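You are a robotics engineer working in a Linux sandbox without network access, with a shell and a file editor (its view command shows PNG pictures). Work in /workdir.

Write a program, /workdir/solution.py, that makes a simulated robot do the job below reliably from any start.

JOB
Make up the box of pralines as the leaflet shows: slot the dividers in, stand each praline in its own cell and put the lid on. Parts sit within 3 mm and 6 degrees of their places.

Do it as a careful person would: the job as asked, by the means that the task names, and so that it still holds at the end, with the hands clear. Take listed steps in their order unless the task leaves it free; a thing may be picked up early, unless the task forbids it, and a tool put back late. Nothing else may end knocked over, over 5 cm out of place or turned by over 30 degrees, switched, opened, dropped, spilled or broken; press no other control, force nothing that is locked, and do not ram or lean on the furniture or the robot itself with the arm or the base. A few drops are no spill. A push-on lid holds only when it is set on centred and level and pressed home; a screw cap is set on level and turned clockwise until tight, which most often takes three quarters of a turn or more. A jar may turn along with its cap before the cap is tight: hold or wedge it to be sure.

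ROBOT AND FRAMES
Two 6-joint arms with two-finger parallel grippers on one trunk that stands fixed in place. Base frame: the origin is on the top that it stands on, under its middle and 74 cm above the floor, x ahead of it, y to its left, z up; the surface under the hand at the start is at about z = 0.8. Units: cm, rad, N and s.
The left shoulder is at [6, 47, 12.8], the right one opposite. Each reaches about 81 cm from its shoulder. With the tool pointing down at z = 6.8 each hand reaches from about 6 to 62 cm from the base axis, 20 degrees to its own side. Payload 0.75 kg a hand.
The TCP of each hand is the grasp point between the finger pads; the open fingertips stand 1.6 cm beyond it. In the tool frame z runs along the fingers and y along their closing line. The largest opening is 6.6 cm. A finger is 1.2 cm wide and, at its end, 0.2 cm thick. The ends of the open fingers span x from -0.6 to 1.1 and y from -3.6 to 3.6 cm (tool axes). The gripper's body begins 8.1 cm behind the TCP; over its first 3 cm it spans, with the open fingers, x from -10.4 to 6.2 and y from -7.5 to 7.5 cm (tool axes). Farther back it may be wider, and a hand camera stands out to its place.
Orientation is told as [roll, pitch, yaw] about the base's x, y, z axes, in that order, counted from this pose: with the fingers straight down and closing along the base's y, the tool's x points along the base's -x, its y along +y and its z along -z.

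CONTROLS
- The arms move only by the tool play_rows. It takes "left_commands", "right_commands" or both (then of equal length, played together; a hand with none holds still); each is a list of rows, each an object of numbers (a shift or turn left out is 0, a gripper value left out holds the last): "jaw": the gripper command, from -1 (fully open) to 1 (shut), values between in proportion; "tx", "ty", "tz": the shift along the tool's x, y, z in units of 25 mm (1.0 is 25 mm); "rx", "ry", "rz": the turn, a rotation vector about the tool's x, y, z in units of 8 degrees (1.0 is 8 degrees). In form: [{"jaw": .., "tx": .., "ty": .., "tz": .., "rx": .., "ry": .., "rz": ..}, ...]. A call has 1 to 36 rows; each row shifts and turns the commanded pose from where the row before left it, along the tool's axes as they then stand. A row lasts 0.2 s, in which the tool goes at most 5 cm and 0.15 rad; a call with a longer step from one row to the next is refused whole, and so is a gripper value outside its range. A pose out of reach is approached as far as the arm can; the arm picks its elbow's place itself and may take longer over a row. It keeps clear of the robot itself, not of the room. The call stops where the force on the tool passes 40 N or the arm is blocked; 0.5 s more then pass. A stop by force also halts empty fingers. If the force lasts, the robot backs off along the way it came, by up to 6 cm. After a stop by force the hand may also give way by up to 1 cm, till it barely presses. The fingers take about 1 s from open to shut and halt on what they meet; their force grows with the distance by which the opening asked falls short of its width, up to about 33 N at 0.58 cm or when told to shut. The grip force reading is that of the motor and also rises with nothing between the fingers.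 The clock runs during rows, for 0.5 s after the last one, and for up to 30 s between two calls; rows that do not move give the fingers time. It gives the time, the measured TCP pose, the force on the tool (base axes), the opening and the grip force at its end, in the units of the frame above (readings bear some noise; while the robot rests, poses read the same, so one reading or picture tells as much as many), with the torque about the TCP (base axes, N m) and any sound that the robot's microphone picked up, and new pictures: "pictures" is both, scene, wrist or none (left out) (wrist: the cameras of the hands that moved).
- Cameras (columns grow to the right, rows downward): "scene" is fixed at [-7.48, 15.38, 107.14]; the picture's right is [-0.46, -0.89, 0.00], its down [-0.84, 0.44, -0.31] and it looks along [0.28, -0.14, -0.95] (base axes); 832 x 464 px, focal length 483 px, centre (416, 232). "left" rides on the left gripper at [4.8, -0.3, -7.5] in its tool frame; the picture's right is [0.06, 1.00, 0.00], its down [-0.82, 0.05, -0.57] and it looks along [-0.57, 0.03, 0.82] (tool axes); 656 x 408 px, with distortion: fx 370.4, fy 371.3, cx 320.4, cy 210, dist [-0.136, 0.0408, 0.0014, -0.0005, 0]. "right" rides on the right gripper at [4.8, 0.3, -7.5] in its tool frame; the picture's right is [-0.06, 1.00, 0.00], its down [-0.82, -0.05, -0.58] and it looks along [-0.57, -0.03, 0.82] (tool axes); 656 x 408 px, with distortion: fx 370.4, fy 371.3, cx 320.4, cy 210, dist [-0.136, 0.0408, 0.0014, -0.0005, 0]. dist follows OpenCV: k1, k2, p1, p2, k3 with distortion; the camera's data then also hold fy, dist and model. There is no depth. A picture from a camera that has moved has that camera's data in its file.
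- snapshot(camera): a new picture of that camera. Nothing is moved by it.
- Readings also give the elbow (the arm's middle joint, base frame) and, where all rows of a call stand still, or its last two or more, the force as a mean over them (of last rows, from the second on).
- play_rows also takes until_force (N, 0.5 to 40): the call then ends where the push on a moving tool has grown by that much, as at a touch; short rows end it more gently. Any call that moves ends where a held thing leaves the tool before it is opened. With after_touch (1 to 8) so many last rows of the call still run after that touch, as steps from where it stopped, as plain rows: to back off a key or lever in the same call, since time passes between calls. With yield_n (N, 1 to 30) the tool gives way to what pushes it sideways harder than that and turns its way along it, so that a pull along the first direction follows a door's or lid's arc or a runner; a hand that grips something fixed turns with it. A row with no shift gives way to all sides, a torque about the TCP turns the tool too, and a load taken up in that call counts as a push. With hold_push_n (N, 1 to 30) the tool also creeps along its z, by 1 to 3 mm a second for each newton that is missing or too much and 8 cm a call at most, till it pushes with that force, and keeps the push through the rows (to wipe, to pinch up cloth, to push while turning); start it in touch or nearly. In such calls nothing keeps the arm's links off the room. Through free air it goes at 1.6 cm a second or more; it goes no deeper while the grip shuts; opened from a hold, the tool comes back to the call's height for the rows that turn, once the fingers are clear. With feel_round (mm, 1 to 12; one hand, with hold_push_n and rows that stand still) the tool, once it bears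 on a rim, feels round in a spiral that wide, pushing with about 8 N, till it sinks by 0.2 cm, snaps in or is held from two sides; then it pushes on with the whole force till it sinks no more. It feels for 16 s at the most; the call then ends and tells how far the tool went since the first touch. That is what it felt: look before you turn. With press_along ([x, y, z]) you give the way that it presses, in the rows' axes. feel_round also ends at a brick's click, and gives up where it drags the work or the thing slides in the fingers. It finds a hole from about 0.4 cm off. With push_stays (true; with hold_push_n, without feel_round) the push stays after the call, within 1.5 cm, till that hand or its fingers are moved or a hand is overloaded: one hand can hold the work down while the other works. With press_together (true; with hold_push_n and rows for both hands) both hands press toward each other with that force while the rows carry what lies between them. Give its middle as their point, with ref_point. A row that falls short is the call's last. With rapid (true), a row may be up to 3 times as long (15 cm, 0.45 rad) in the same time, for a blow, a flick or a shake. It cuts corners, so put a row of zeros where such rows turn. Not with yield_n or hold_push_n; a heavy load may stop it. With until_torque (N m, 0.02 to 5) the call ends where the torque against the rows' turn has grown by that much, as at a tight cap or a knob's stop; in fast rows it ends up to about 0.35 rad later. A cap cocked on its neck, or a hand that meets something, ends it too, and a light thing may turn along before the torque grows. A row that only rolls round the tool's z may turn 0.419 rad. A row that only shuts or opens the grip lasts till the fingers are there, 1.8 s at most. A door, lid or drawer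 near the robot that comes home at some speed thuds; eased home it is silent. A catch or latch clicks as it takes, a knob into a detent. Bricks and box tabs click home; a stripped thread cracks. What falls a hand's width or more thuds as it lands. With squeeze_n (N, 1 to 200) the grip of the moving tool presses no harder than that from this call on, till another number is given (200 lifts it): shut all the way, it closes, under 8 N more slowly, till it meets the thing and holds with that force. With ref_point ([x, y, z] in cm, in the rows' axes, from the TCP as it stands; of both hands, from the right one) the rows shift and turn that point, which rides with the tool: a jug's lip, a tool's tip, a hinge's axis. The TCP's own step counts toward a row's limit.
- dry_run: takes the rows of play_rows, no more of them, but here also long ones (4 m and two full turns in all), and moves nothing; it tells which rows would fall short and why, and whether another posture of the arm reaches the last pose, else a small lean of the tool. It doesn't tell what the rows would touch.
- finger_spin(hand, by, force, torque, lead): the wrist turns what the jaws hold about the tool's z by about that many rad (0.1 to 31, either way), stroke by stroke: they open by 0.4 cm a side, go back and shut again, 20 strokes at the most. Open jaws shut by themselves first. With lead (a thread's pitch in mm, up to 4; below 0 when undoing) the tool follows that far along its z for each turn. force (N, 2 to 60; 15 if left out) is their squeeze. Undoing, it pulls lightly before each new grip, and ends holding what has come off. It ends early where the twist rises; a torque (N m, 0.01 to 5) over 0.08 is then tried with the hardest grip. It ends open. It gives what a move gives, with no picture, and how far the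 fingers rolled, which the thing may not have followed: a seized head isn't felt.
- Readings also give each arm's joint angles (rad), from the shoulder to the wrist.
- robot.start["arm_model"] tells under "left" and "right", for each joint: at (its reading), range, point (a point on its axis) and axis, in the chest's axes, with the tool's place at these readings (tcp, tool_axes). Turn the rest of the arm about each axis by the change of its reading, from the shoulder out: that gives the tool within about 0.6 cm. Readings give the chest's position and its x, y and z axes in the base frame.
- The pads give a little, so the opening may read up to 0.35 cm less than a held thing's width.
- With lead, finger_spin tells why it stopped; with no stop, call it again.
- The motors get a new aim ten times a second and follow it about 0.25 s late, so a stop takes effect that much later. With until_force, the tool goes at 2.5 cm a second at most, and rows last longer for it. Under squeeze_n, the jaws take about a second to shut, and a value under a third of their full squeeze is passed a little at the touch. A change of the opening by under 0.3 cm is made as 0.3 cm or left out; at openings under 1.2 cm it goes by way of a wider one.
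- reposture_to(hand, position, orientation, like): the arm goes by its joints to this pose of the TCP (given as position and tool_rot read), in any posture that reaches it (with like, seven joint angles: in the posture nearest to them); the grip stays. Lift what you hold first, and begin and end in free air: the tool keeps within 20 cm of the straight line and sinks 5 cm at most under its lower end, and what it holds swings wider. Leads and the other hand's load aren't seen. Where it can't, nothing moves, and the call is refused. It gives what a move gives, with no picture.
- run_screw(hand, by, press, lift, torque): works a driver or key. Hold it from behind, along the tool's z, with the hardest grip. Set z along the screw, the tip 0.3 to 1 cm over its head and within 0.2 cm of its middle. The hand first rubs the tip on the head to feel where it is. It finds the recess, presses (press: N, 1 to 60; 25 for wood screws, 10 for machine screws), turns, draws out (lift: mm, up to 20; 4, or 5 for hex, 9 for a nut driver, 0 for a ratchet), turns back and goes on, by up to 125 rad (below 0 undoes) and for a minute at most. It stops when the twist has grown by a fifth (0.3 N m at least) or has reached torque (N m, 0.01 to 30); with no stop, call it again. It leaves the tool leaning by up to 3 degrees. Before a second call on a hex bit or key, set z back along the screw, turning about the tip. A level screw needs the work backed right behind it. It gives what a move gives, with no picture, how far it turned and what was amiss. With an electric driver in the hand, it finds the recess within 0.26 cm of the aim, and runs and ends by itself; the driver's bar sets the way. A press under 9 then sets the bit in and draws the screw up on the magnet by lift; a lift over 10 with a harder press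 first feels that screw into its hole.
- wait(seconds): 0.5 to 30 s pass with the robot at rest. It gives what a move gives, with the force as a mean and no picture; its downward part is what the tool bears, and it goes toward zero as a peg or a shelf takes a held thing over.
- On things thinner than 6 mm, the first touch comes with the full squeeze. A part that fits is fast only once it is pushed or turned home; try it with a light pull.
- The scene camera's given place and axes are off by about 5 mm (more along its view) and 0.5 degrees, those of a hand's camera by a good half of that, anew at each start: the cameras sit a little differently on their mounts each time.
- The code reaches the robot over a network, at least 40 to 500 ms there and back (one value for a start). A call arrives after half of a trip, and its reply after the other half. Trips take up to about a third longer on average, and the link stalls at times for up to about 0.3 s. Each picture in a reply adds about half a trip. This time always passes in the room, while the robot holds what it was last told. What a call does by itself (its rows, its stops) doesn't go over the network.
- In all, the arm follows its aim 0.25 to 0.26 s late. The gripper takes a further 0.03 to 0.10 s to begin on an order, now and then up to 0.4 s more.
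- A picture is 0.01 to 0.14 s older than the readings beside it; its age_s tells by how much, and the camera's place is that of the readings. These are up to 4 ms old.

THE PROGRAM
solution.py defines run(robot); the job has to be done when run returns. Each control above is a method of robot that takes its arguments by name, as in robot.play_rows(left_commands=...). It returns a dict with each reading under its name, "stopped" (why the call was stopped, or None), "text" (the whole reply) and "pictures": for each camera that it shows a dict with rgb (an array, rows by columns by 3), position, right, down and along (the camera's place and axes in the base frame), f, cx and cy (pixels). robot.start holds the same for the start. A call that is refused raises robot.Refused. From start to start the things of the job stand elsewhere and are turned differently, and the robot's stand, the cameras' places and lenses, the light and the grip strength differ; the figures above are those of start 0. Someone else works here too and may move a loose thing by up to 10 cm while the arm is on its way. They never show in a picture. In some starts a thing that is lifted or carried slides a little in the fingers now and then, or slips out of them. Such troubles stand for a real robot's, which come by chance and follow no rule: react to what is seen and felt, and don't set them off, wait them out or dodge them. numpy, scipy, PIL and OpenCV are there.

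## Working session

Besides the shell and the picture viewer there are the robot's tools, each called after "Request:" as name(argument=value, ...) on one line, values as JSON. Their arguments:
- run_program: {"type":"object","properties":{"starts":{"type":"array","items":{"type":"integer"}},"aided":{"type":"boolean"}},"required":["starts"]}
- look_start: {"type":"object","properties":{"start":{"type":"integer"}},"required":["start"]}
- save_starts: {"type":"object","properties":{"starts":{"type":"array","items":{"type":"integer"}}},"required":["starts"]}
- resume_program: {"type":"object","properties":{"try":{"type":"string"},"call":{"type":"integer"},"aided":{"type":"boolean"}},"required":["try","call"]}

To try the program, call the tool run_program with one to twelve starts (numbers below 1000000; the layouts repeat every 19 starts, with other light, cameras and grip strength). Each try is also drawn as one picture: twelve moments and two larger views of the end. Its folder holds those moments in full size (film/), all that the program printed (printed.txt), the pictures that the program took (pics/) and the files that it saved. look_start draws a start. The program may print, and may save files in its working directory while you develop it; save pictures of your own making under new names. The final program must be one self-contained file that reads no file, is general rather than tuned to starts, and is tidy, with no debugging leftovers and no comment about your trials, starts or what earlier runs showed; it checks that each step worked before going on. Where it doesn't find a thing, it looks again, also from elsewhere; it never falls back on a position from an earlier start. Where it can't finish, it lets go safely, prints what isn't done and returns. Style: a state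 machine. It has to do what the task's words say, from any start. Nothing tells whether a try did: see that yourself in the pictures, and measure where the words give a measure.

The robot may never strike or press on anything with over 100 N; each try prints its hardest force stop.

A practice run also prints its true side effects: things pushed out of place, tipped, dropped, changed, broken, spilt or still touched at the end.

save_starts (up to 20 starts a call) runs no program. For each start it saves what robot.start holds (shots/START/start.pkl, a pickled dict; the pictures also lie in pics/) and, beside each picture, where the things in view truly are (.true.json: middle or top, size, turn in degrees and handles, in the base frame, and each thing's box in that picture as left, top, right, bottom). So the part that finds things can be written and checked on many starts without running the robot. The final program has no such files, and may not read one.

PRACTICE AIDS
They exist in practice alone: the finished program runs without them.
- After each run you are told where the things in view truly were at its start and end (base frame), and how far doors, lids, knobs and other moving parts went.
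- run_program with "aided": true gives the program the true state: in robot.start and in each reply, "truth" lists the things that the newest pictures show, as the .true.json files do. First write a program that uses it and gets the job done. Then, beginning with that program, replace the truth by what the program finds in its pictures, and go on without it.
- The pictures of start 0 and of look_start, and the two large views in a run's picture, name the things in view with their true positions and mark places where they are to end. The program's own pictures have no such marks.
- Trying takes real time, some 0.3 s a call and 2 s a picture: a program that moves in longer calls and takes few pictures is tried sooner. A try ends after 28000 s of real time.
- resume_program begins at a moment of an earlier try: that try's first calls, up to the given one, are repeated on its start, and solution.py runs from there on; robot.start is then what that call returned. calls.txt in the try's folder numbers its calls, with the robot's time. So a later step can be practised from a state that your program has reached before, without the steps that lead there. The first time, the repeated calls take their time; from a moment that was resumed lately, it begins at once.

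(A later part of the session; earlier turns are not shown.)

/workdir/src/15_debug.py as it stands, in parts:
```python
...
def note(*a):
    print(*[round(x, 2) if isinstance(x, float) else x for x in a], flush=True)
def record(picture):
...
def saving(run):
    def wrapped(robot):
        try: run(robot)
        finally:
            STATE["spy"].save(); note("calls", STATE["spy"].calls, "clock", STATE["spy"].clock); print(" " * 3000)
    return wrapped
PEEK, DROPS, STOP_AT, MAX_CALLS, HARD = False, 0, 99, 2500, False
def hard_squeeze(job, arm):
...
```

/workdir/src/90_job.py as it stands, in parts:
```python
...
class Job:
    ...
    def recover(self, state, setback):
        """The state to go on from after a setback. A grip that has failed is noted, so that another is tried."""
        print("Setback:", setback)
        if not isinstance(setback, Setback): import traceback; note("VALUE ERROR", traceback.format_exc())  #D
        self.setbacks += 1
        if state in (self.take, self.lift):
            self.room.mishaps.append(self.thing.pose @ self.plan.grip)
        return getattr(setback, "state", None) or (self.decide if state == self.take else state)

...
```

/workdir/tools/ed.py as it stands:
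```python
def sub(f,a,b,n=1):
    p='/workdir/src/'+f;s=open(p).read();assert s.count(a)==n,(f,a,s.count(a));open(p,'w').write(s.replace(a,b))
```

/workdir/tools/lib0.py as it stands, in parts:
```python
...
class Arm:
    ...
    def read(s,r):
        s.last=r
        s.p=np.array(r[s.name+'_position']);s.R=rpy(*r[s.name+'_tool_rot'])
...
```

View /workdir/v/d17.png

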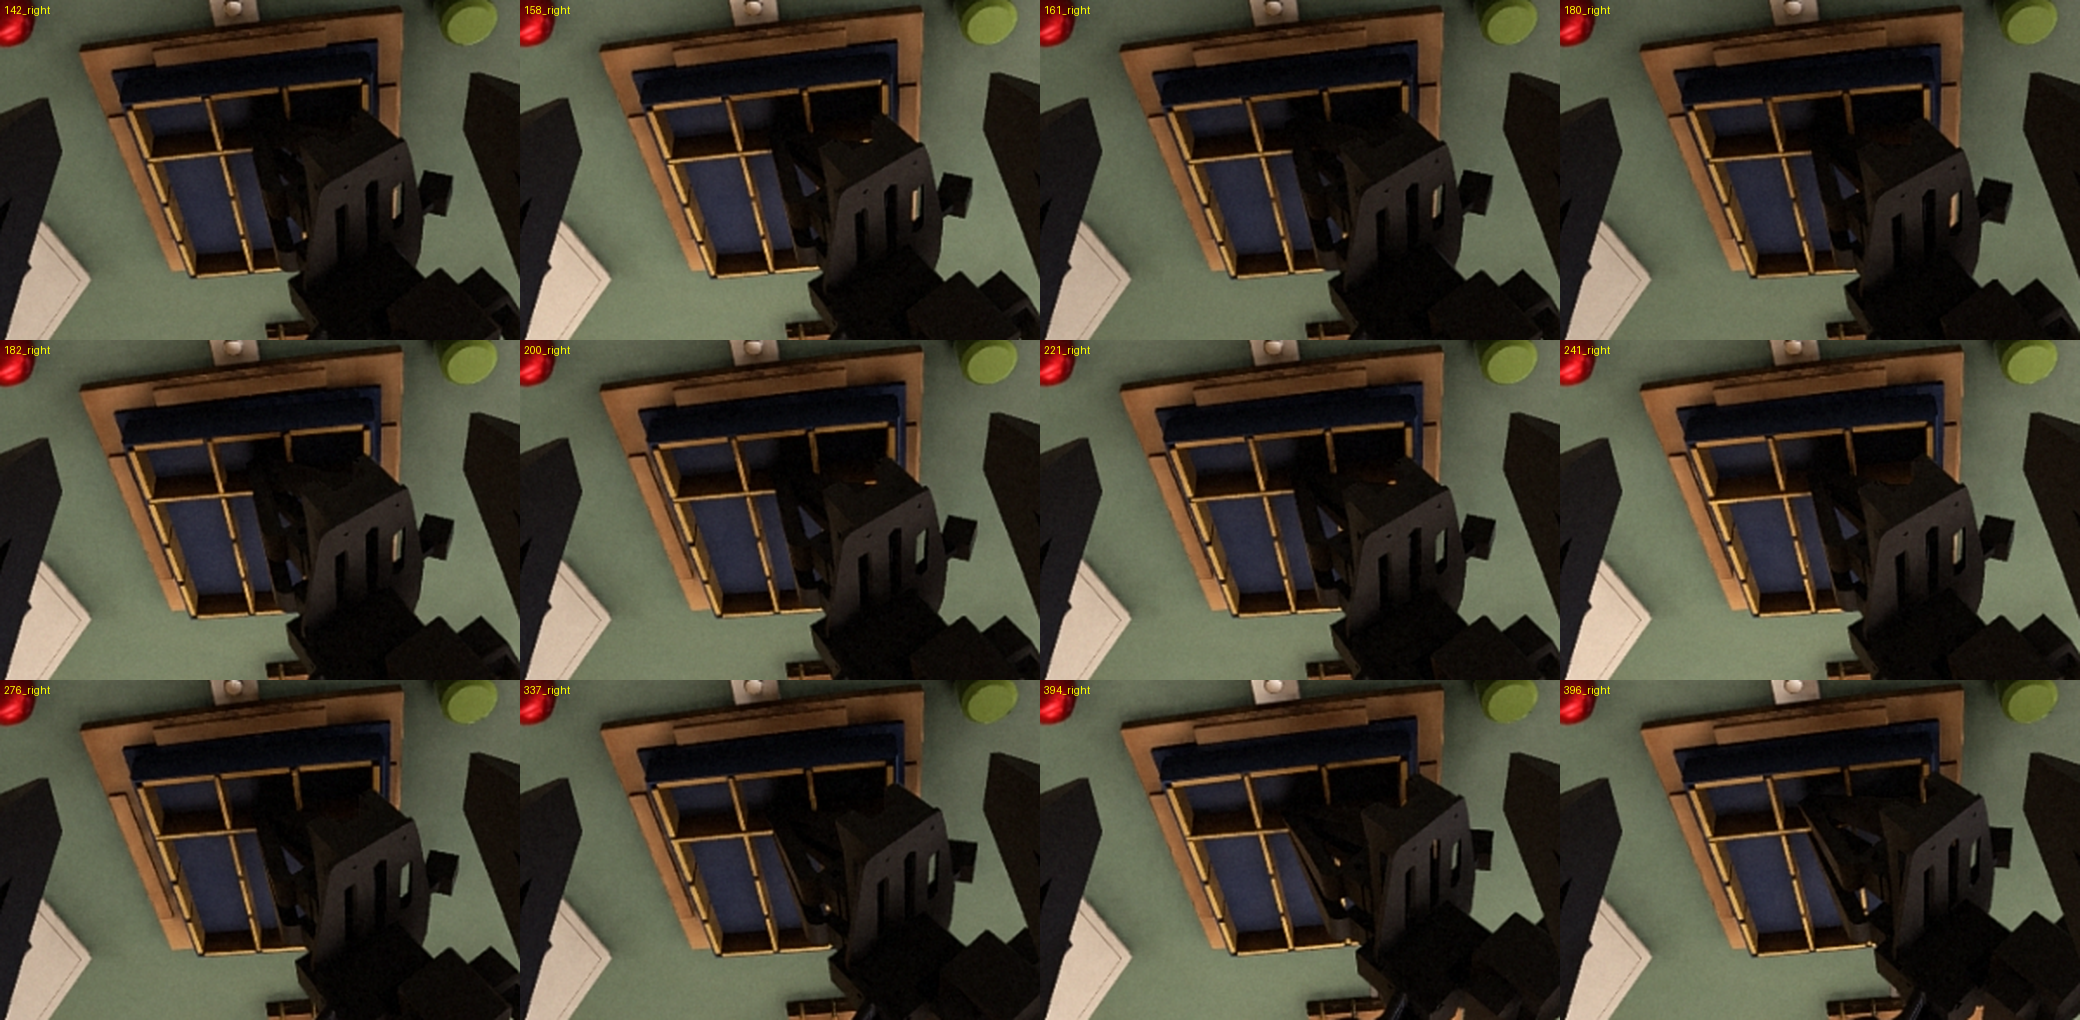

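```bash
cd /workdir && mv src src_057 && cp -r src_053 src && cat src/30_shapes.py; cat build.py; cat tools/ed.py
```

```text
# ---------------------------------------------------------------- box, rack and dividers

PITCH = 4.0
FLOOR, RIM = 1.2, 2.98
DIVIDER_HEIGHT = 1.8
RACK_FLOOR = 0.8


@dataclass(eq=False)
class Divider:
    """A divider: the pose of the middle of its lower edge in the rack and in the box, y along it."""
    long: bool
    in_rack: np.ndarray
    in_box: np.ndarray

    @property
    def half_length(self):
        return 8.2 if self.long else 6.2

    @property
    def show_height(self):
        """How high over the floor of the box its ends show best to the watching hand."""
        return 3.3 if self.long else 9.0


DIVIDERS = [Divider(True, shift(-5.6, 0, RACK_FLOOR), shift(2, 0, FLOOR)),
            Divider(True, shift(-2.8, 0, RACK_FLOOR), shift(-2, 0, FLOOR))]
DIVIDERS += [Divider(False, shift(2.8 * k, 0, RACK_FLOOR), shift(0, PITCH * (k - 1), FLOOR) @ turn(z=np.pi / 2))
             for k in range(3)]


class Shape:
    """A thing built of convex prisms, each with a tone from 0 (dark) to 1 (bright); nan is unknown."""
    backdrop = np.nan
    mix = (1.0, 0.0, -0.9)  # the blend of red, green and blue in which the tones show

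    def __init__(self):
        self.planes, self.tones, self.edges = [], [], []

    def plate(self, pose, outline, thickness, tone, top=None, tracked=True):
        """Add a plate with an outline in the y and z of a pose, between two values of its x."""
        near, far = (apply(pose, [(x, y, z) for y, z in outline]) for x in thickness)
        following = np.roll(near, -1, 0)
        faces = np.array([near[:3], far[:3], *zip(near, following, far)])
        normals = unit(np.cross(faces[:, 1] - faces[:, 0], faces[:, 2] - faces[:, 0]))
        normals *= np.sign((normals * (faces[:, 0] - (near + far).mean(0) / 2)).sum(1))[:, None]
        planes, tones = np.tile([0, 0, 1, 1e6], (8, 1)), np.full(8, float(tone))
        planes[:len(faces)] = np.c_[normals, (normals * faces[:, 0]).sum(1)]
        if top is not None:
            tones[planes[:, 2] > 0.9] = top
        self.planes.append(planes)
        self.tones.append(tones)
        if tracked:
            self.edges += [*zip(near, following), *zip(far, np.roll(far, -1, 0)), *zip(near, far)]

    def block(self, pose, xs, ys, zs, tone, **options):
        self.plate(pose, [(ys[0], zs[0]), (ys[1], zs[0]), (ys[1], zs[1]), (ys[0], zs[1])], xs, tone, **options)

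    def comb(self, pose, teeth, half_length, height, thickness, tone, **options):
        """Add a row of plates parted by slots with flared mouths."""
        slot = np.array([(0.157, 0), (0.157, height - 0.41), (0.27, height)])
        end = np.array([(half_length, 0), (half_length, height)])
        for k in range(teeth):
            left = slot + [(k - teeth / 2) * PITCH, 0] if k else end * [-1, 1]
            right = slot * [-1, 1] + [(k + 1 - teeth / 2) * PITCH, 0] if k < teeth - 1 else end
            self.plate(pose, np.r_[left[::-1], right], thickness, tone, **options)

    def divider(self, divider, pose, tone):
        faces, length = (-0.105, 0.105), divider.half_length
        if divider.long:
            self.comb(pose, 4, length, DIVIDER_HEIGHT, faces, tone, top=1.0)
            self.block(pose, faces, (-5, 5), (0, DIVIDER_HEIGHT / 2), tone, tracked=False)
        else:
            self.comb(pose @ shift(z=DIVIDER_HEIGHT) @ turn(y=np.pi), 3, length, DIVIDER_HEIGHT, faces, tone, top=1.0)
            self.block(pose, faces, (-3, 3), (DIVIDER_HEIGHT / 2, DIVIDER_HEIGHT), tone, top=1.0, tracked=False)

    def hand(self, tool):
        """Add a shut hand, which only hides things."""
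        self.plate(tool, [(-3.4, -5), (3.4, -5), (0.4, 1.7), (-0.4, 1.7)], (-0.9, 1.2), np.nan, tracked=False)

    def trace(self, origin, rays):
        """The depth and the tone of what each ray meets first."""
        planes = np.array(self.planes, np.float32)
        rates = (rays.astype(np.float32) @ planes[..., :3].reshape(-1, 3).T).reshape(len(rays), len(planes), 8)
        rates[np.abs(rates) < 1e-9] = 1e-9
        depths = (planes[..., 3] - planes[..., :3] @ origin.astype(np.float32)) / rates
        entries = np.where(rates < 0, depths, -1e9)
        entry = entries.max(2)
        entry[(entry > np.where(rates > 0, depths, 1e9).min(2)) | (entry < 0)] = np.inf
        rows, first = np.arange(len(rays)), entry.argmin(1)
        tones = np.array(self.tones)[first, entries[rows, first].argmax(1)]
        return entry[rows, first], np.where(np.isfinite(entry[rows, first]), tones, self.backdrop)

    def visible_edges(self, picture, pose, spacing=0.35):
        """Points on the edges that show with a clear step in tone, the brighter side on their right."""
        points, directions = [], []
        for a, b in self.edges:
            count = max(1, int(np.linalg.norm(b - a) / spacing))
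            points.append(a + (b - a) * (np.arange(count)[:, None] + 0.5) / count)
            directions.append(np.tile(b - a, (count, 1)))
        points, directions = np.concatenate(points), unit(np.concatenate(directions))
        seen, camera = apply(pose, points), invert(pose)
        pixels, normals = picture.edge_normals(seen, directions @ pose[:3, :3].T)
        keep = np.flatnonzero((seen[:, 2] > 1) & (sample(picture.clear, pixels) > 0.5))

        def beside(offset):
            return self.trace(camera[:3, 3], picture.rays(pixels[keep] + offset * normals[keep]) @ camera[:3, :3].T)

        (left_depth, left), (right_depth, right) = beside(-0.15), beside(0.15)
        shows = (np.abs(np.minimum(left_depth, right_depth) - seen[keep, 2]) < 0.12) & (np.abs(right - left) > 0.27)
        keep, left, right = keep[shows], left[shows], right[shows]
        wide = (np.abs(beside(-1.8)[1] - left) < 0.27) & (np.abs(beside(1.8)[1] - right) < 0.27)
        return points[keep[wide]], directions[keep[wide]] * np.sign(right - left)[wide, None]

    def channel(self, picture):
        return picture.rgb @ np.float32(self.mix)

    def fit(self, picture, pose, leeway=(3.0, 0.15), reaches=(8, 6, 4, 3, 2, 2)):
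        return fit_edges(picture, self.channel(picture), lambda at: self.visible_edges(picture, at),
                         pose, np.repeat(leeway, 3), reaches)

    def search(self, picture, pose, span):
        """The best fit within span of a pose; on a poor one, the search goes on at other heights."""
        step, fits = 2.5 * pose[2, 3] / picture.focal[0], []
        turns = [turn(z=yaw) for yaw, in lattice((0.016 * span, 0.016 * span))]
        for rise in np.array([0, 0.3, -0.3, 0.6, -0.6, 0.9, -0.9]) * span:
            start = shift(*(rise * unit(-pose[:3, 3]))) @ pose
            start = match_edges(picture, self.channel(picture), self.visible_edges(picture, start, 0.6), start,
                                lattice((span, step), (span, step), (0, 1)), turns)
            fits.append(self.fit(picture, start))
            if fits[-1].share > 0.87:
                break
        return max(fits, key=lambda fit: fit.share * (fit.agreeing > 40))


class BoxShape(Shape):
    """The blue box with its slotted gold lining, its long side along y."""
    backdrop = 0.4

    def __init__(self, dividers=(), pralines=()):
        super().__init__()
        height = RIM - FLOOR
        for quarter in range(4):
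            pose = turn(z=quarter * np.pi / 2) @ shift(z=FLOOR)
            inner, half, teeth = (7.96, 5.96, 3) if quarter % 2 else (5.96, 7.96, 4)
            self.comb(pose, teeth, half, height, (inner, inner + 0.32), 1.0)
            wall = pose @ shift(inner)
            self.block(wall, (0.32, 0.55), (-half - 0.55, half + 0.55), (0, height - 0.1), 0.0, tracked=False)
            self.block(wall, (1.14, 2.3), (-0.7 * half, 0.7 * half), (-0.4, -0.05), np.nan, tracked=False)
        self.block(np.eye(4), (-7.05, 7.05), (-9.04, 9.04), (0.8, FLOOR), 0.0)
        self.block(np.eye(4), (-8.6, 8.6), (-10.6, 10.6), (0, 0.8), 0.7, tracked=False)
        for divider in dividers:
            self.divider(divider, divider.in_box, 0.8)
        for middle in pralines:
            self.block(shift(*middle), (-1.4, 1.4), (-1.4, 1.4), (-1.15, 1.15), np.nan, tracked=False)


class RackShape(Shape):
    """The wooden rack with the dividers that stand in it."""
    backdrop = 0.0
    mix = (0.3, 1.0, -0.8)

    def __init__(self, dividers):
        super().__init__()
        for divider in dividers:
            self.divider(divider, divider.in_rack, 0.55)
        self.block(np.eye(4), (-6.9, 6.9), (-4.5, 4.5), (0, RACK_FLOOR), 0.3, tracked=False)
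        for side in (-1, 1):
            self.block(shift(y=4 * side), (-6.9, 6.9), (-0.5, 0.5), (RACK_FLOOR, 1.5), 0.4, tracked=False)


def fit_divider(picture, box, placed, divider, pose, tool, spans):
    """Fit a held divider in its own plane; the box is given in the camera's frame and all else in the box's."""
    def edges_at(seen):
        there, scene = invert(box) @ seen, BoxShape(placed)
        scene.edges = []
        scene.divider(divider, there, 0.8)
        scene.hand(tool)
        points, directions = scene.visible_edges(picture, box, 0.12)
        return apply(invert(there), points), directions @ there[:3, :3]

    gold, seen = BoxShape().channel(picture), box @ pose
    leeway, reaches = (0.02, 0.3, 1, 0.2, 0.005, 0.002), (4, 3, 2, 2)
    fit = fit_edges(picture, gold, edges_at, seen, leeway, reaches)
    for span in spans:
        if fit.share < 0.88:
            start = match_edges(picture, gold, edges_at(seen), seen, lattice((0, 1), (span, 0.1), (span, 0.1)),
                                [turn(x=pitch) for pitch, in lattice((0.2 * span, 0.02))])
            fit = max(fit, fit_edges(picture, gold, edges_at, start, leeway, reaches), key=lambda fit: fit.share)
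    fit.pose = invert(box) @ fit.pose
    return fit


def blobs_on_table(picture, mask, height, areas):
    """Middle, yaw of the short side and area of each patch of a mask whose size on the table fits."""
    mask = cv2.morphologyEx((mask * picture.clear).astype(np.uint8), cv2.MORPH_OPEN, np.ones((3, 3), np.uint8))
    mask = cv2.morphologyEx(mask, cv2.MORPH_CLOSE, np.ones((7, 7), np.uint8))
    found = []
    for contour in cv2.findContours(mask, cv2.RETR_EXTERNAL, cv2.CHAIN_APPROX_SIMPLE)[0]:
        if cv2.contourArea(contour) > 400:
            outline = picture.places(contour[:, 0], height)[:, :2].astype(np.float32)
            middle, sides, angle = cv2.minAreaRect(outline)
            area = cv2.contourArea(outline)
            if areas[0] < area < areas[1] and max(sides) < 26:
                found.append((*middle, wrap(np.radians(angle) + (sides[0] > sides[1]) * np.pi / 2, np.pi), area))
    return found


def blue_patches(picture):
    red, green, blue = np.moveaxis(picture.rgb, 2, 0)
    return blobs_on_table(picture, (blue > 1.25 * red + 4) & (blue > 1.08 * green + 2), FLOOR, (60, 340))


def wooden_patches(picture):
    red, green, blue = np.moveaxis(picture.rgb, 2, 0)
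    return blobs_on_table(picture, (red > 1.12 * green) & (red > 1.7 * blue + 5) & (green > blue), 1.5, (70, 260))
import sys,glob,re
final='final' in sys.argv
extra=[a for a in sys.argv[1:] if a.endswith('.py')]
parts=sorted(glob.glob('/workdir/src/[0-9]*.py'))
if extra: parts=[p for p in parts if not p.endswith('_job.py')]+extra
if final: parts=[p for p in parts if 'debug' not in p]
txt='\n\n\n'.join(open(p).read().strip('\n') for p in parts)+'\n'
if final: txt=''.join(l for l in txt.splitlines(True) if not l.rstrip().endswith('#D'))
open('/workdir/lib_only.py' if 'lib' in sys.argv else '/workdir/solution.py','w').write(txt)
def sub(f,a,b,n=1):
    p='/workdir/src/'+f;s=open(p).read();assert s.count(a)==n,(f,a,s.count(a));open(p,'w').write(s.replace(a,b))
```

```bash
cd /workdir && cat src/20_picture.py; cat tools/logs.py; cat tools/divlog.py
```

```text
# ---------------------------------------------------------------- pictures

FINGER_OUTLINE = np.array([(-0.38, 0, 1.55), (-0.38, 0.03, 1.2), (-2.9, 0.74, -5.8), (-2.9, 6.5, -5.8),
                           (1.75, 6.5, -3.6), (1.75, 2.4, -3.5), (0.85, 0.35, 1.3), (0.8, 0, 1.6)])
FINGER_EDGES = np.array([[(-0.380, 0.030, 1.2), (-1.899, 0.456, -3.0)],
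                         [(1.485, 1.813, -2.16), (0.807, 0.343, 1.2)],
                         [(0.28, -0.006, 1.558), (-0.28, -0.004, 1.533)]])

MAP_STEP = 0.25
MAP = np.stack(np.meshgrid(np.arange(-10, 70, MAP_STEP), np.arange(-66, 66, MAP_STEP), 0, indexing="ij"), -1)[:, :, 0]


def sample(channel, pixels):
    where = [pixels[..., 1].ravel(), pixels[..., 0].ravel()]
    return map_coordinates(channel, where, order=1, mode="nearest").reshape(pixels.shape[:-1])


class Picture:
    """A picture with its lens and, for a hand camera, the state of its arm."""

    def __init__(self, data, arm=None):
        self.rgb = cv2.GaussianBlur(data["rgb"].astype(np.float32), (0, 0), 0.7)
        self.tones = np.sqrt(self.rgb + 5)
        self.size = np.array(self.rgb.shape[1::-1])
        self.focal = np.array([data["f"], data.get("fy", data["f"])])
        self.centre = np.array([data["cx"], data["cy"]]) - 0.5
        self.distortion = np.array(data.get("dist", np.zeros(5)), float)
        self.given_pose = shift(*data["position"])
        self.given_pose[:3, :3] = Rotation.from_matrix(np.c_[data["right"], data["down"], data["along"]]).as_matrix()
        self.arm, self.box, self.correction = arm, None, np.eye(4)
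        self.data = data  #D
        self.joints = arm.joints.copy() if arm else None
        self.opening = arm.opening if arm else None
        self.clear = self.clear_view()

    @property
    def pose(self):
        """Where the camera stood, by the newest calibration."""
        if self.arm is None:
            return self.given_pose
        return self.correction @ self.arm.chain.pose(self.joints + self.arm.joint_errors) @ self.arm.mount

    def anchor(self, seen, box):
        """Correct the camera's pose so that the box, seen at one pose, comes to be at the other."""
        self.box, self.correction = box, box @ invert(seen)

    def project(self, points):
        """Pixels of points given in the camera's frame."""
        x, y = np.moveaxis(np.clip(points[..., :2] / np.maximum(points[..., 2:], 0.1), -1.4, 1.4), -1, 0)
        k1, k2, p1, p2, k3 = self.distortion
        r = x * x + y * y
        gain = 1 + r * (k1 + r * (k2 + r * k3))
        bent = [x * gain + 2 * p1 * x * y + p2 * (r + 2 * x * x), y * gain + p1 * (r + 2 * y * y) + 2 * p2 * x * y]
        return np.stack(bent, -1) * self.focal + self.centre

    def rays(self, pixels):
        """Rays through pixels, in the camera's frame."""
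        pixels = np.asarray(pixels, float)
        rays = np.concatenate([(pixels - self.centre) / self.focal, np.ones(pixels.shape[:-1] + (1,))], -1)
        for _ in range(6):
            rays[..., :2] += (pixels - self.project(rays)) / self.focal
        return rays

    def pixels(self, places):
        return self.project(apply(invert(self.pose), places))

    def places(self, pixels, height):
        """Where the rays through pixels meet a level plane."""
        pose = self.pose
        rays = self.rays(pixels) @ pose[:3, :3].T
        return pose[:3, 3] + rays * ((height - pose[2, 3]) / np.minimum(rays[..., 2:], -0.05))

    def from_above(self, height):
        """The picture drawn on the map of the table at a height, and where it shows that."""
        pixels = self.pixels(MAP + height * UP).astype(np.float32)
        rgb, clear = (cv2.remap(layer, pixels, None, cv2.INTER_LINEAR) for layer in (self.rgb, self.clear))
        return rgb, clear > 0.5

    def edge_normals(self, points, directions):
        pixels = self.project(points)
        along = unit(self.project(points + 0.01 * directions) - pixels)
        return pixels, np.c_[-along[:, 1], along[:, 0]]

    def clear_view(self):
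        """A mask that is 1 wherever neither the fingers nor the picture's border are near."""
        mask = np.zeros(self.rgb.shape[:2], np.uint8)
        mask[2:-2, 2:-2] = 1
        if self.arm:
            outline = np.linspace(FINGER_OUTLINE, np.roll(FINGER_OUTLINE, -1, 0), 10, axis=1).reshape(-1, 3)
            for side in (1, -1):
                finger = (outline + [0, self.opening / 2, 0]) * [1, side, 1]
                cv2.fillPoly(mask, [self.project(apply(invert(self.arm.mount), finger)).round().astype(np.int32)], 0)
        return cv2.erode(mask, np.ones((7, 7), np.uint8)).astype(np.float32)


def seek_edges(channel, pixels, normals, reach):
    """Find the nearest strong rise of a channel along each normal; give its pixel and a weight."""
    steps = np.arange(-reach - 1, reach + 1.01, 0.5)
    profile = sample(channel, pixels[:, None] + steps[None, :, None] * normals[:, None])
    rise, steps = profile[:, 2:] - profile[:, :-2], steps[1:-1]
    peaks = np.zeros(rise.shape, bool)
    peaks[:, 1:-1] = (rise[:, 1:-1] >= rise[:, 2:]) & (rise[:, 1:-1] > rise[:, :-2])
    merit = peaks * np.sqrt(np.maximum(rise, 0)) * np.exp(-0.5 * (steps / reach) ** 2)
    best, rows = np.clip(merit.argmax(1), 1, len(steps) - 2), np.arange(len(pixels))
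    before, peak, after = (rise[rows, best + k] for k in (-1, 0, 1))
    offset = steps[best] + 0.5 * np.clip(0.5 * (before - after) / np.minimum(before - 2 * peak + after, -1e-6), -1, 1)
    weights = np.where((merit.max(1) > 0) & (peak > 3), np.minimum(peak / 12, 1), 0)
    return pixels + offset[:, None] * normals, weights


@dataclass
class Fit:
    """A thing's pose in the camera's frame, and how well its edges agree with the picture."""
    pose: np.ndarray
    information: np.ndarray
    agreeing: int
    share: float


def match_edges(picture, channel, edges, pose, slides, turns):
    """The pose, among slides and turns in the thing's own frame, at which its edges best match the picture."""
    points, directions = edges
    if len(points) < 6:
        return pose
    soft = cv2.GaussianBlur(channel, (0, 0), 1.2)
    slopes = np.dstack([cv2.Sobel(soft, cv2.CV_32F, 1, 0), cv2.Sobel(soft, cv2.CV_32F, 0, 1)])
    slopes *= (picture.clear / (np.linalg.norm(slopes, axis=2) + 25))[..., None]
    slides, trials = slides @ pose[:3, :3].T, []
    for trial in (pose @ turned for turned in turns):
        seen = apply(trial, points)
        normals = picture.edge_normals(seen, directions @ trial[:3, :3].T)[1]
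        pixels = picture.project((seen + slides[:, None]).astype(np.float32))
        pixels = np.clip(pixels.round().astype(int), 0, picture.size - 1)
        match = (slopes[pixels[..., 1], pixels[..., 0]] * normals).sum((1, 2))
        trials.append((match.max(), shift(*slides[match.argmax()]) @ trial))
    return max(trials, key=lambda trial: trial[0])[1]


def fit_edges(picture, channel, edges_at, pose, leeway, reaches):
    """Move a pose, within its leeway along and about its own axes, until the edges lie on the picture's.

    edges_at(pose) gives points on the edges and directions that have the brighter side on their right.
    """
    start, prior = pose, np.diag(np.asarray(leeway, float) ** -2)
    for count, reach in enumerate(np.repeat(reaches, 2)):
        if count % 4 == 0:
            points, directions = edges_at(pose)
            if len(points) < 6:
                return Fit(start, prior, 0, 0.0)
        pixels, normals = picture.edge_normals(apply(pose, points), directions @ pose[:3, :3].T)
        found, strength = seek_edges(channel, pixels, normals, reach)
        for _ in range(3):
            seen = apply(pose, points)
            pixels = picture.project(seen)
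            slope = 1e4 * ((picture.project(seen + 1e-4 * pose[:3, :3].T[:, None]) - pixels) * normals).sum(2).T
            jacobian = np.c_[slope, np.cross(points, slope)]
            misses = ((found - pixels) * normals).sum(1)
            weights = strength / (1 + (misses / (0.2 * reach)) ** 2)
            information = jacobian.T @ (jacobian * weights[:, None]) + prior
            pull = jacobian.T @ (weights * misses) - prior @ to_vector(invert(start) @ pose)
            pose = pose @ to_pose(np.linalg.solve(information, pull))
    agree = (strength > 0) & (np.abs(misses) < 1)
    return Fit(pose, information, int(agree.sum()), float(agree.mean()))


def fit_mount(pictures, mount):
    """Find where the camera truly sits on the hand from the outlines of the fingers."""
    points = np.concatenate([np.linspace(*edge, count) for edge, count in zip(FINGER_EDGES, (24, 18, 6))])
    directions = np.repeat(FINGER_EDGES[:, 1] - FINGER_EDGES[:, 0], (24, 18, 6), 0)
    directions = np.r_[directions, directions * [-1, 1, -1]]
    outlines = [np.concatenate([(points + [0, p.opening / 2, 0]) * [1, side, 1] for side in (1, -1)]) for p in pictures]
    greys = [p.rgb.mean(2) for p in pictures]
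    shifts = np.array(list(product(np.arange(-0.9, 0.91, 0.1), repeat=3)))
    contrast = np.zeros(len(shifts))
    for picture, outline, grey in zip(pictures, outlines, greys):
        soft = np.log(cv2.GaussianBlur(grey, (0, 0), 2) + 10)
        normals = picture.edge_normals(apply(invert(mount), outline), directions @ mount[:3, :3])[1]
        pixels = picture.project(apply(invert(mount), outline - shifts[:, None]))
        contrast += (sample(soft, pixels + 3 * normals) - sample(soft, pixels - 3 * normals)).mean(1)
    change = np.r_[shifts[contrast.argmax()], 0, 0, 0]
    for reach in (10, 6, 4, 3, 2):
        view, targets = invert(nudge(mount, change)), []
        for picture, outline, grey in zip(pictures, outlines, greys):
            pixels, normals = picture.edge_normals(apply(view, outline), directions @ view[:3, :3].T)
            found, weights = seek_edges(grey, pixels, normals, reach)
            targets.append((found, normals * (weights * ((pixels > 3) & (pixels < picture.size - 4)).all(1))[:, None]))

        def misses(change):
            view = invert(nudge(mount, change))
            rows = [((found - picture.project(apply(view, outline))) * normals).sum(1)
                    for picture, outline, (found, normals) in zip(pictures, outlines, targets)]
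            return np.concatenate(rows + [change / np.repeat([0.6, 0.005], 3)])

        change = least_squares(misses, change, loss="cauchy", f_scale=0.2 * reach, x_scale="jac",
                               jac=lambda c: numeric_jacobian(misses, c), max_nfev=8).x
    return nudge(mount, change)


def numeric_jacobian(function, values, step=1e-4):
    base = function(values)
    return np.stack([(function(values + step * e) - base) / step for e in np.eye(len(values))], 1)
import sys,glob,pickle,re,numpy as np
np.set_printoptions(suppress=True,linewidth=220,precision=1)
def load(d): return pickle.load(open(d+'/log.pkl','rb'))
def true_box(log,i):
    for l in log[i::-1]:
        L=[t for t in l['truth'] or [] if 'divider' in t['name'] and 1.9<t['centre'][2]<2.4]
        if len(L)==5: return np.mean([t['centre'] for t in L],0)
def nearest(log,i,kind,c,span=3):
    T=[t for m in log[i:i-span:-1] for t in m['truth'] or [] if t['name']==kind and np.hypot(*(np.array(t['centre'][:2])-c))<2]
    return T[0] if T else None
def arrs(l): return [np.array(x.replace(',',' ').split(),float) for x in re.findall(r'\[([^\]]*)\]',l)]
def cell_rows(d):
    st,log=load(d)
    for l in open(d+'/printed.txt'):
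        m=re.match(r'  (CELL|AUDIT) (\w+ praline) \(([^)]*)\) (\d+) (\S+) ',l)
        if m:
            cell=np.array(m[3].split(','),float);i=int(m[4])+2*(m[1]=='AUDIT');b=true_box(log,i);c=None if b is None else b[:2]+cell
            t=None if b is None else nearest(log,i,m[2],c);a=arrs(l)
            peeks=[]
            if m[1]=='CELL' and b is not None:
                for j in range(i-6,i-2):
                    if log[j]['tag'].startswith('peek'):
                        u=nearest(log,j,m[2],c,1);peeks.append((log[j]['tag'].split()[1],u and (10*(np.array(u['centre'])-np.r_[c,2.4])).round().astype(int).tolist(),u and u['tilt']))
            yield dict(run=d[-3:],what=m[1],kind=m[2][:4],cell=cell,i=i,merit=float(m[5]),est=a[0],rival=a[1],true=t and 10*(np.array(t['centre'][:2])-c),tilt=t and t['tilt'],yaw=t and t['yaw'],peeks=peeks,arm=log[i]['cam'][0])
if __name__=='__main__':
    R=[r for d in sorted(glob.glob('/workdir/runs/'+sys.argv[1])) for r in cell_rows(d)]
    for w in('CELL','AUDIT'):
      for k in('dark','cher','pist','laye'):
        G=[r for r in R if r['kind']==k and r['what']==w and r['true'] is not None and r['tilt']<3]
        if G:
            e=np.array([r['est'][:2]-r['true'] for r in G]);print(w,k,len(G),'merit',np.percentile([r['merit'] for r in G],[0,10,50,90]),'err sd',e.std(0),'mean',e.mean(0),'max',np.linalg.norm(e,axis=1).max().round(1),'z',np.percentile([r['est'][2] for r in G],[0,50,100]),'true off',np.percentile([np.hypot(*r['true']) for r in G],[50,75,90,100]))
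    for r in R:
        if r['true'] is not None and (np.hypot(*r['true'])>2.4 or r['tilt']>3) or np.hypot(*r['est'][:2])>2 or r['merit']!=round(r['rival'][0],2) or (r['peeks'] and r['peeks'][0][0]=='around') or abs(r['est'][5])>3.4:
            print(r['run'],r['what'],r['kind'],r['arm'],r['i'],r['cell'],'est',r['est'][[0,1,2,5]],'riv',r['rival'],'true',r['true'],r['tilt'],*[f"{a[0]}{b}{c}" for a,b,c in r['peeks']])
exec(open('/workdir/tools/logs.py').read().split("if __name__")[0])
for d in sorted(glob.glob('/workdir/runs/'+sys.argv[1])):
    k=-1;n=0;tot=[]
    for blk in open(d+'/printed.txt').read().split('STATE '):
        if blk.startswith('take_divider'): k+=1;n=0;tot.append(0)
        if blk.startswith('slot_divider'):
            L=blk.split('\n');g=lambda s:[l for l in L if l.startswith('  '+s)];bad='Setback' in blk;tot[-1]+=1
            if len(sys.argv)>2 and (bad or sys.argv[2]=='all' or n):
                w=g('watch');print(d[-3:],k,n,'BAD' if bad else 'ok ','as',round(10*min(.08+.015*n,.18)*np.sin(2.4*n),1),'slip',arrs(w[0])[0],'app',*[(l.split()[1],arrs(l)[0][[0,1,2,5]].round(1).tolist()) for l in g('approach')],*[f"{s}{arrs(l)[0]}{arrs(l)[1][2]:.0f}" for s in('P2','P3','P4') for l in g(s)],*[f"W{l.split()[1]}{arrs(l)[1][[1,2,3]]}" for l in w[1:]])
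            n+=1
    print(d[-3:],tot)
```

```bash
cd /workdir && python - <<'E'
exec(open('tools/ed.py').read())
sub('15_debug.py','PEEK, DROPS, STOP_AT, MAX_CALLS, HARD = False, 0, 99, 2500, False','PEEK, DROPS, STOP_AT, MAX_CALLS, HARD = False, 0, 5, 2500, False')
# keep the notes out of the reply: write them to a file
sub('15_debug.py','''    print(*[round(x, 2) if isinstance(x, float) else x for x in a], flush=True)''','''    with open("notes.txt", "a") as f: print(*[round(x, 2) if isinstance(x, float) else x for x in a], file=f)''')
sub('15_debug.py','; print(" " * 3000)','')
sub('90_job.py','''        print("Setback:", setback)
''','''        print("Setback:", setback)
        note("Setback:", setback)  #D
''')
E
python build.py; sed -i "s#open(d+'/printed.txt')#open(notes(d))#" tools/logs.py tools/divlog.py; sed -i "s#^def load(d)#import os\ndef notes(d): return d+'/notes.txt' if os.path.exists(d+'/notes.txt') else d+'/printed.txt'\ndef load(d)#" tools/logs.py; cat tools/lib0.py
```

```text
import numpy as np, pickle, json
from scipy.spatial.transform import Rotation as Rot
R0=np.diag([-1.,1,-1])
def rpy(r,p,y): return Rot.from_euler('xyz',[r,p,y]).as_matrix()@R0
def to_rpy(R): return Rot.from_matrix(R@R0).as_euler('xyz')
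def rows_between(p0,Ra,p1,Rb,step=2.5,turn=0.12):
    rv=Rot.from_matrix(Ra.T@Rb).as_rotvec()
    n=int(max(1,np.ceil(np.linalg.norm(p1-p0)/step),np.ceil(np.linalg.norm(rv)/turn)))
    rows=[];R=Ra.copy()
    for i in range(n):
        t=R.T@((p1-p0)/n)/2.5; r=rv/n/np.radians(8)
        rows.append(dict(tx=t[0],ty=t[1],tz=t[2],rx=r[0],ry=r[1],rz=r[2]))
        R=R@Rot.from_rotvec(rv/n).as_matrix()
    return [{k:float(v) for k,v in r.items()} for r in rows]
class Arm:
    def __init__(s,robot,name):
        s.robot=robot;s.name=name;s.read(robot.start);s.cp=s.p.copy();s.cR=s.R.copy()
    def read(s,r):
        s.last=r
        s.p=np.array(r[s.name+'_position']);s.R=rpy(*r[s.name+'_tool_rot'])
    def play(s,rows,**k):
        r=s.robot.play_rows(**{s.name+'_commands':rows},**k);s.read(r);return r
    def go(s,p,R=None,step=2.5,hold=0,**k):
        p=np.array(p,float);R=s.cR if R is None else R
        rows=rows_between(s.cp,s.cR,p,R,step)+[{}]*hold
        while len(rows)>36:
            s.play(rows[:36]);rows=rows[36:]
        r=s.play(rows,**k);s.cp=p;s.cR=R
        s.rep('go');return r
    def rep(s,tag):
        r=s.last
        print(tag,s.name,'t',r['clock'],'cmd',s.cp.round(2),'err',(s.p-s.cp).round(2),'rot',np.degrees(Rot.from_matrix(s.R@s.cR.T).as_rotvec()).round(2),'F',r[s.name+'_wrist_force'],'open',r[s.name+'_opening'],r[s.name+'_grip_force'],'stop',r['stopped'])
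```

Request:
run_program(starts=[133017,133012,133001], aided=true)

```text
start 133017: the program ran to its end; ended at 377 s after 185 calls; force stops 0; side effects: none; picture: runs/059_start133017/film.png
truly, at the start (base frame, cm): long divider middle [20.9, 21.0, 1.7], turned -90.0 degrees; long divider middle [23.7, 21.0, 1.7], turned -90.0 degrees; short divider middle [26.5, 21.0, 1.7], turned -90.0 degrees; short divider middle [29.3, 21.0, 1.7], turned -90.0 degrees; short divider middle [32.1, 21.0, 1.7], turned -90.0 degrees; dark praline middle [19.0, -22.2, 1.2], turned 19.0 degrees; dark praline middle [34.8, -48.7, 1.2], turned 77.0 degrees; dark praline middle [43.3, -50.9, 1.2], turned -57.0 degrees; dark praline middle [46.1, -42.0, 1.2], turned 8.0 degrees; cherry praline middle [11.8, -21.4, 1.3], turned -111.0 degrees; cherry praline middle [42.2, -18.4, 1.3], turned 144.0 degrees; cherry praline middle [23.9, -51.5, 1.3], turned -30.0 degrees; cherry praline middle [40.9, -40.5, 2.7], turned 50.0 degrees; pistachio praline middle [18.1, -35.3, 1.2], turned 41.0 degrees; pistachio praline middle [19.5, -15.4, 1.2], turned -32.0 degrees; layered praline middle [34.5, -30.1, 2.6], turned 103.0 degrees
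truly, at the end (base frame, cm): long divider middle [33.1, -5.1, 2.1], turned -90.0 degrees; long divider middle [29.1, -5.1, 2.1], turned -90.0 degrees; short divider middle [31.1, -9.1, 2.1], turned 0.0 degrees; short divider middle [31.1, -5.1, 2.1], turned 0.0 degrees; short divider middle [31.1, -1.1, 2.1], turned 0.0 degrees; dark praline middle [19.0, -22.2, 1.2], turned 19.0 degrees; dark praline middle [34.8, -48.7, 1.2], turned 77.0 degrees; dark praline middle [43.3, -50.9, 1.2], turned -57.0 degrees; dark praline middle [46.1, -42.0, 1.2], turned 8.0 degrees; cherry praline middle [11.8, -21.4, 1.3], turned -111.0 degrees; cherry praline middle [42.2, -18.4, 1.3], turned 144.0 degrees; cherry praline middle [23.9, -51.5, 1.3], turned -30.0 degrees; cherry praline middle [40.9, -40.5, 2.7], turned 50.0 degrees; pistachio praline middle [18.1, -35.3, 1.2], turned 41.0 degrees; pistachio praline middle [19.5, -15.4, 1.2], turned -32.0 degrees; layered praline middle [34.5, -30.1, 2.6], turned 103.0 degrees
Setback: the divider did not go into its slots
Not done: pralines not in their cells: 12; lid not on: 1

start 133012: the program ran to its end; ended at 370 s after 160 calls; force stops 0; side effects: none; picture: runs/059_start133012/film.png
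truly, at the start (base frame, cm): long divider middle [20.9, 36.0, 1.7], turned -90.0 degrees; long divider middle [23.7, 36.0, 1.7], turned -90.0 degrees; short divider middle [26.5, 36.0, 1.7], turned -90.0 degrees; short divider middle [29.3, 36.0, 1.7], turned -90.0 degrees; short divider middle [32.1, 36.0, 1.7], turned -90.0 degrees; dark praline middle [16.4, -29.3, 1.2], turned -166.0 degrees; dark praline middle [19.3, 14.5, 1.2], turned -95.0 degrees; dark praline middle [43.5, -31.6, 1.2], turned -105.0 degrees; dark praline middle [30.3, -19.9, 2.6], turned -174.0 degrees; cherry praline middle [24.4, -9.2, 2.7], turned -83.0 degrees; cherry praline middle [43.7, -5.0, 1.3], turned 177.0 degrees; cherry praline middle [13.3, -9.4, 1.3], turned -4.0 degrees; cherry praline middle [13.5, -16.5, 1.3], turned 90.0 degrees; pistachio praline middle [48.8, -16.8, 1.2], turned 12.0 degrees; pistachio praline middle [45.8, -23.6, 1.2], turned 158.0 degrees; layered praline middle [41.3, 2.9, 1.2], turned -53.0 degrees
truly, at the end (base frame, cm): long divider middle [33.1, 10.0, 2.1], turned -90.0 degrees; long divider middle [29.1, 10.0, 2.1], turned -90.0 degrees; short divider middle [31.0, 6.0, 2.1], turned 0.0 degrees; short divider middle [31.1, 10.0, 2.1], turned 0.0 degrees; short divider middle [31.1, 14.0, 2.1], turned 0.0 degrees; dark praline middle [16.4, -29.3, 1.2], turned -166.0 degrees; dark praline middle [19.3, 14.5, 1.2], turned -95.0 degrees; dark praline middle [43.5, -31.6, 1.2], turned -105.0 degrees; dark praline middle [30.3, -19.9, 2.6], turned -174.0 degrees; cherry praline middle [24.4, -9.2, 2.7], turned -83.0 degrees; cherry praline middle [43.7, -5.0, 1.3], turned 177.0 degrees; cherry praline middle [13.3, -9.4, 1.3], turned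 -4.0 degrees; cherry praline middle [13.5, -16.5, 1.3], turned 90.0 degrees; pistachio praline middle [48.8, -16.8, 1.2], turned 12.0 degrees; pistachio praline middle [45.8, -23.6, 1.2], turned 158.0 degrees; layered praline middle [41.3, 2.9, 1.2], turned -53.0 degrees
Not done: pralines not in their cells: 12; lid not on: 1

start 133001: the program ran to its end; ended at 407 s after 181 calls; force stops 0; side effects: none; picture: runs/059_start133001/film.png
truly, at the start (base frame, cm): long divider middle [10.9, 26.0, 1.7], turned -90.0 degrees; long divider middle [13.7, 26.0, 1.7], turned -90.0 degrees; short divider middle [16.5, 26.0, 1.7], turned -90.0 degrees; short divider middle [19.3, 26.0, 1.7], turned -90.0 degrees; short divider middle [22.1, 26.0, 1.7], turned -90.0 degrees; dark praline middle [36.3, -1.3, 1.2], turned -9.0 degrees; dark praline middle [6.1, -9.8, 1.2], turned 120.0 degrees; dark praline middle [24.8, -22.0, 2.6], turned 162.0 degrees; dark praline middle [35.2, -40.3, 1.2], turned -82.0 degrees; cherry praline middle [17.0, -34.1, 2.7], turned -167.0 degrees; cherry praline middle [39.0, -7.0, 1.3], turned -176.0 degrees; cherry praline middle [9.2, -28.2, 1.3], turned -84.0 degrees; cherry praline middle [33.6, -17.7, 1.3], turned 120.0 degrees; pistachio praline middle [39.1, -23.4, 1.2], turned 131.0 degrees; pistachio praline middle [6.8, -16.7, 1.2], turned 10.0 degrees; layered praline middle [1.8, -23.1, 1.2], turned -84.0 degrees
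truly, at the end (base frame, cm): long divider middle [23.1, -0.1, 2.1], turned -90.0 degrees; long divider middle [19.1, -0.1, 2.1], turned -90.0 degrees; short divider middle [21.1, -4.1, 2.1], turned 0.0 degrees; short divider middle [21.1, -0.1, 2.1], turned 0.0 degrees; short divider middle [21.2, 3.9, 2.1], turned 0.0 degrees; dark praline middle [36.3, -1.3, 1.2], turned -9.0 degrees; dark praline middle [6.1, -9.8, 1.2], turned 120.0 degrees; dark praline middle [24.8, -22.0, 2.6], turned 162.0 degrees; dark praline middle [35.2, -40.3, 1.2], turned -82.0 degrees; cherry praline middle [17.0, -34.1, 2.7], turned -167.0 degrees; cherry praline middle [39.0, -7.0, 1.3], turned -176.0 degrees; cherry praline middle [9.2, -28.2, 1.3], turned -84.0 degrees; cherry praline middle [33.6, -17.7, 1.3], turned 120.0 degrees; pistachio praline middle [39.1, -23.4, 1.2], turned 131.0 degrees; pistachio praline middle [6.8, -16.7, 1.2], turned 10.0 degrees; layered praline middle [1.8, -23.1, 1.2], turned -84.0 degrees
Setback: the divider did not go into its slots
Not done: pralines not in their cells: 12; lid not on: 1
```

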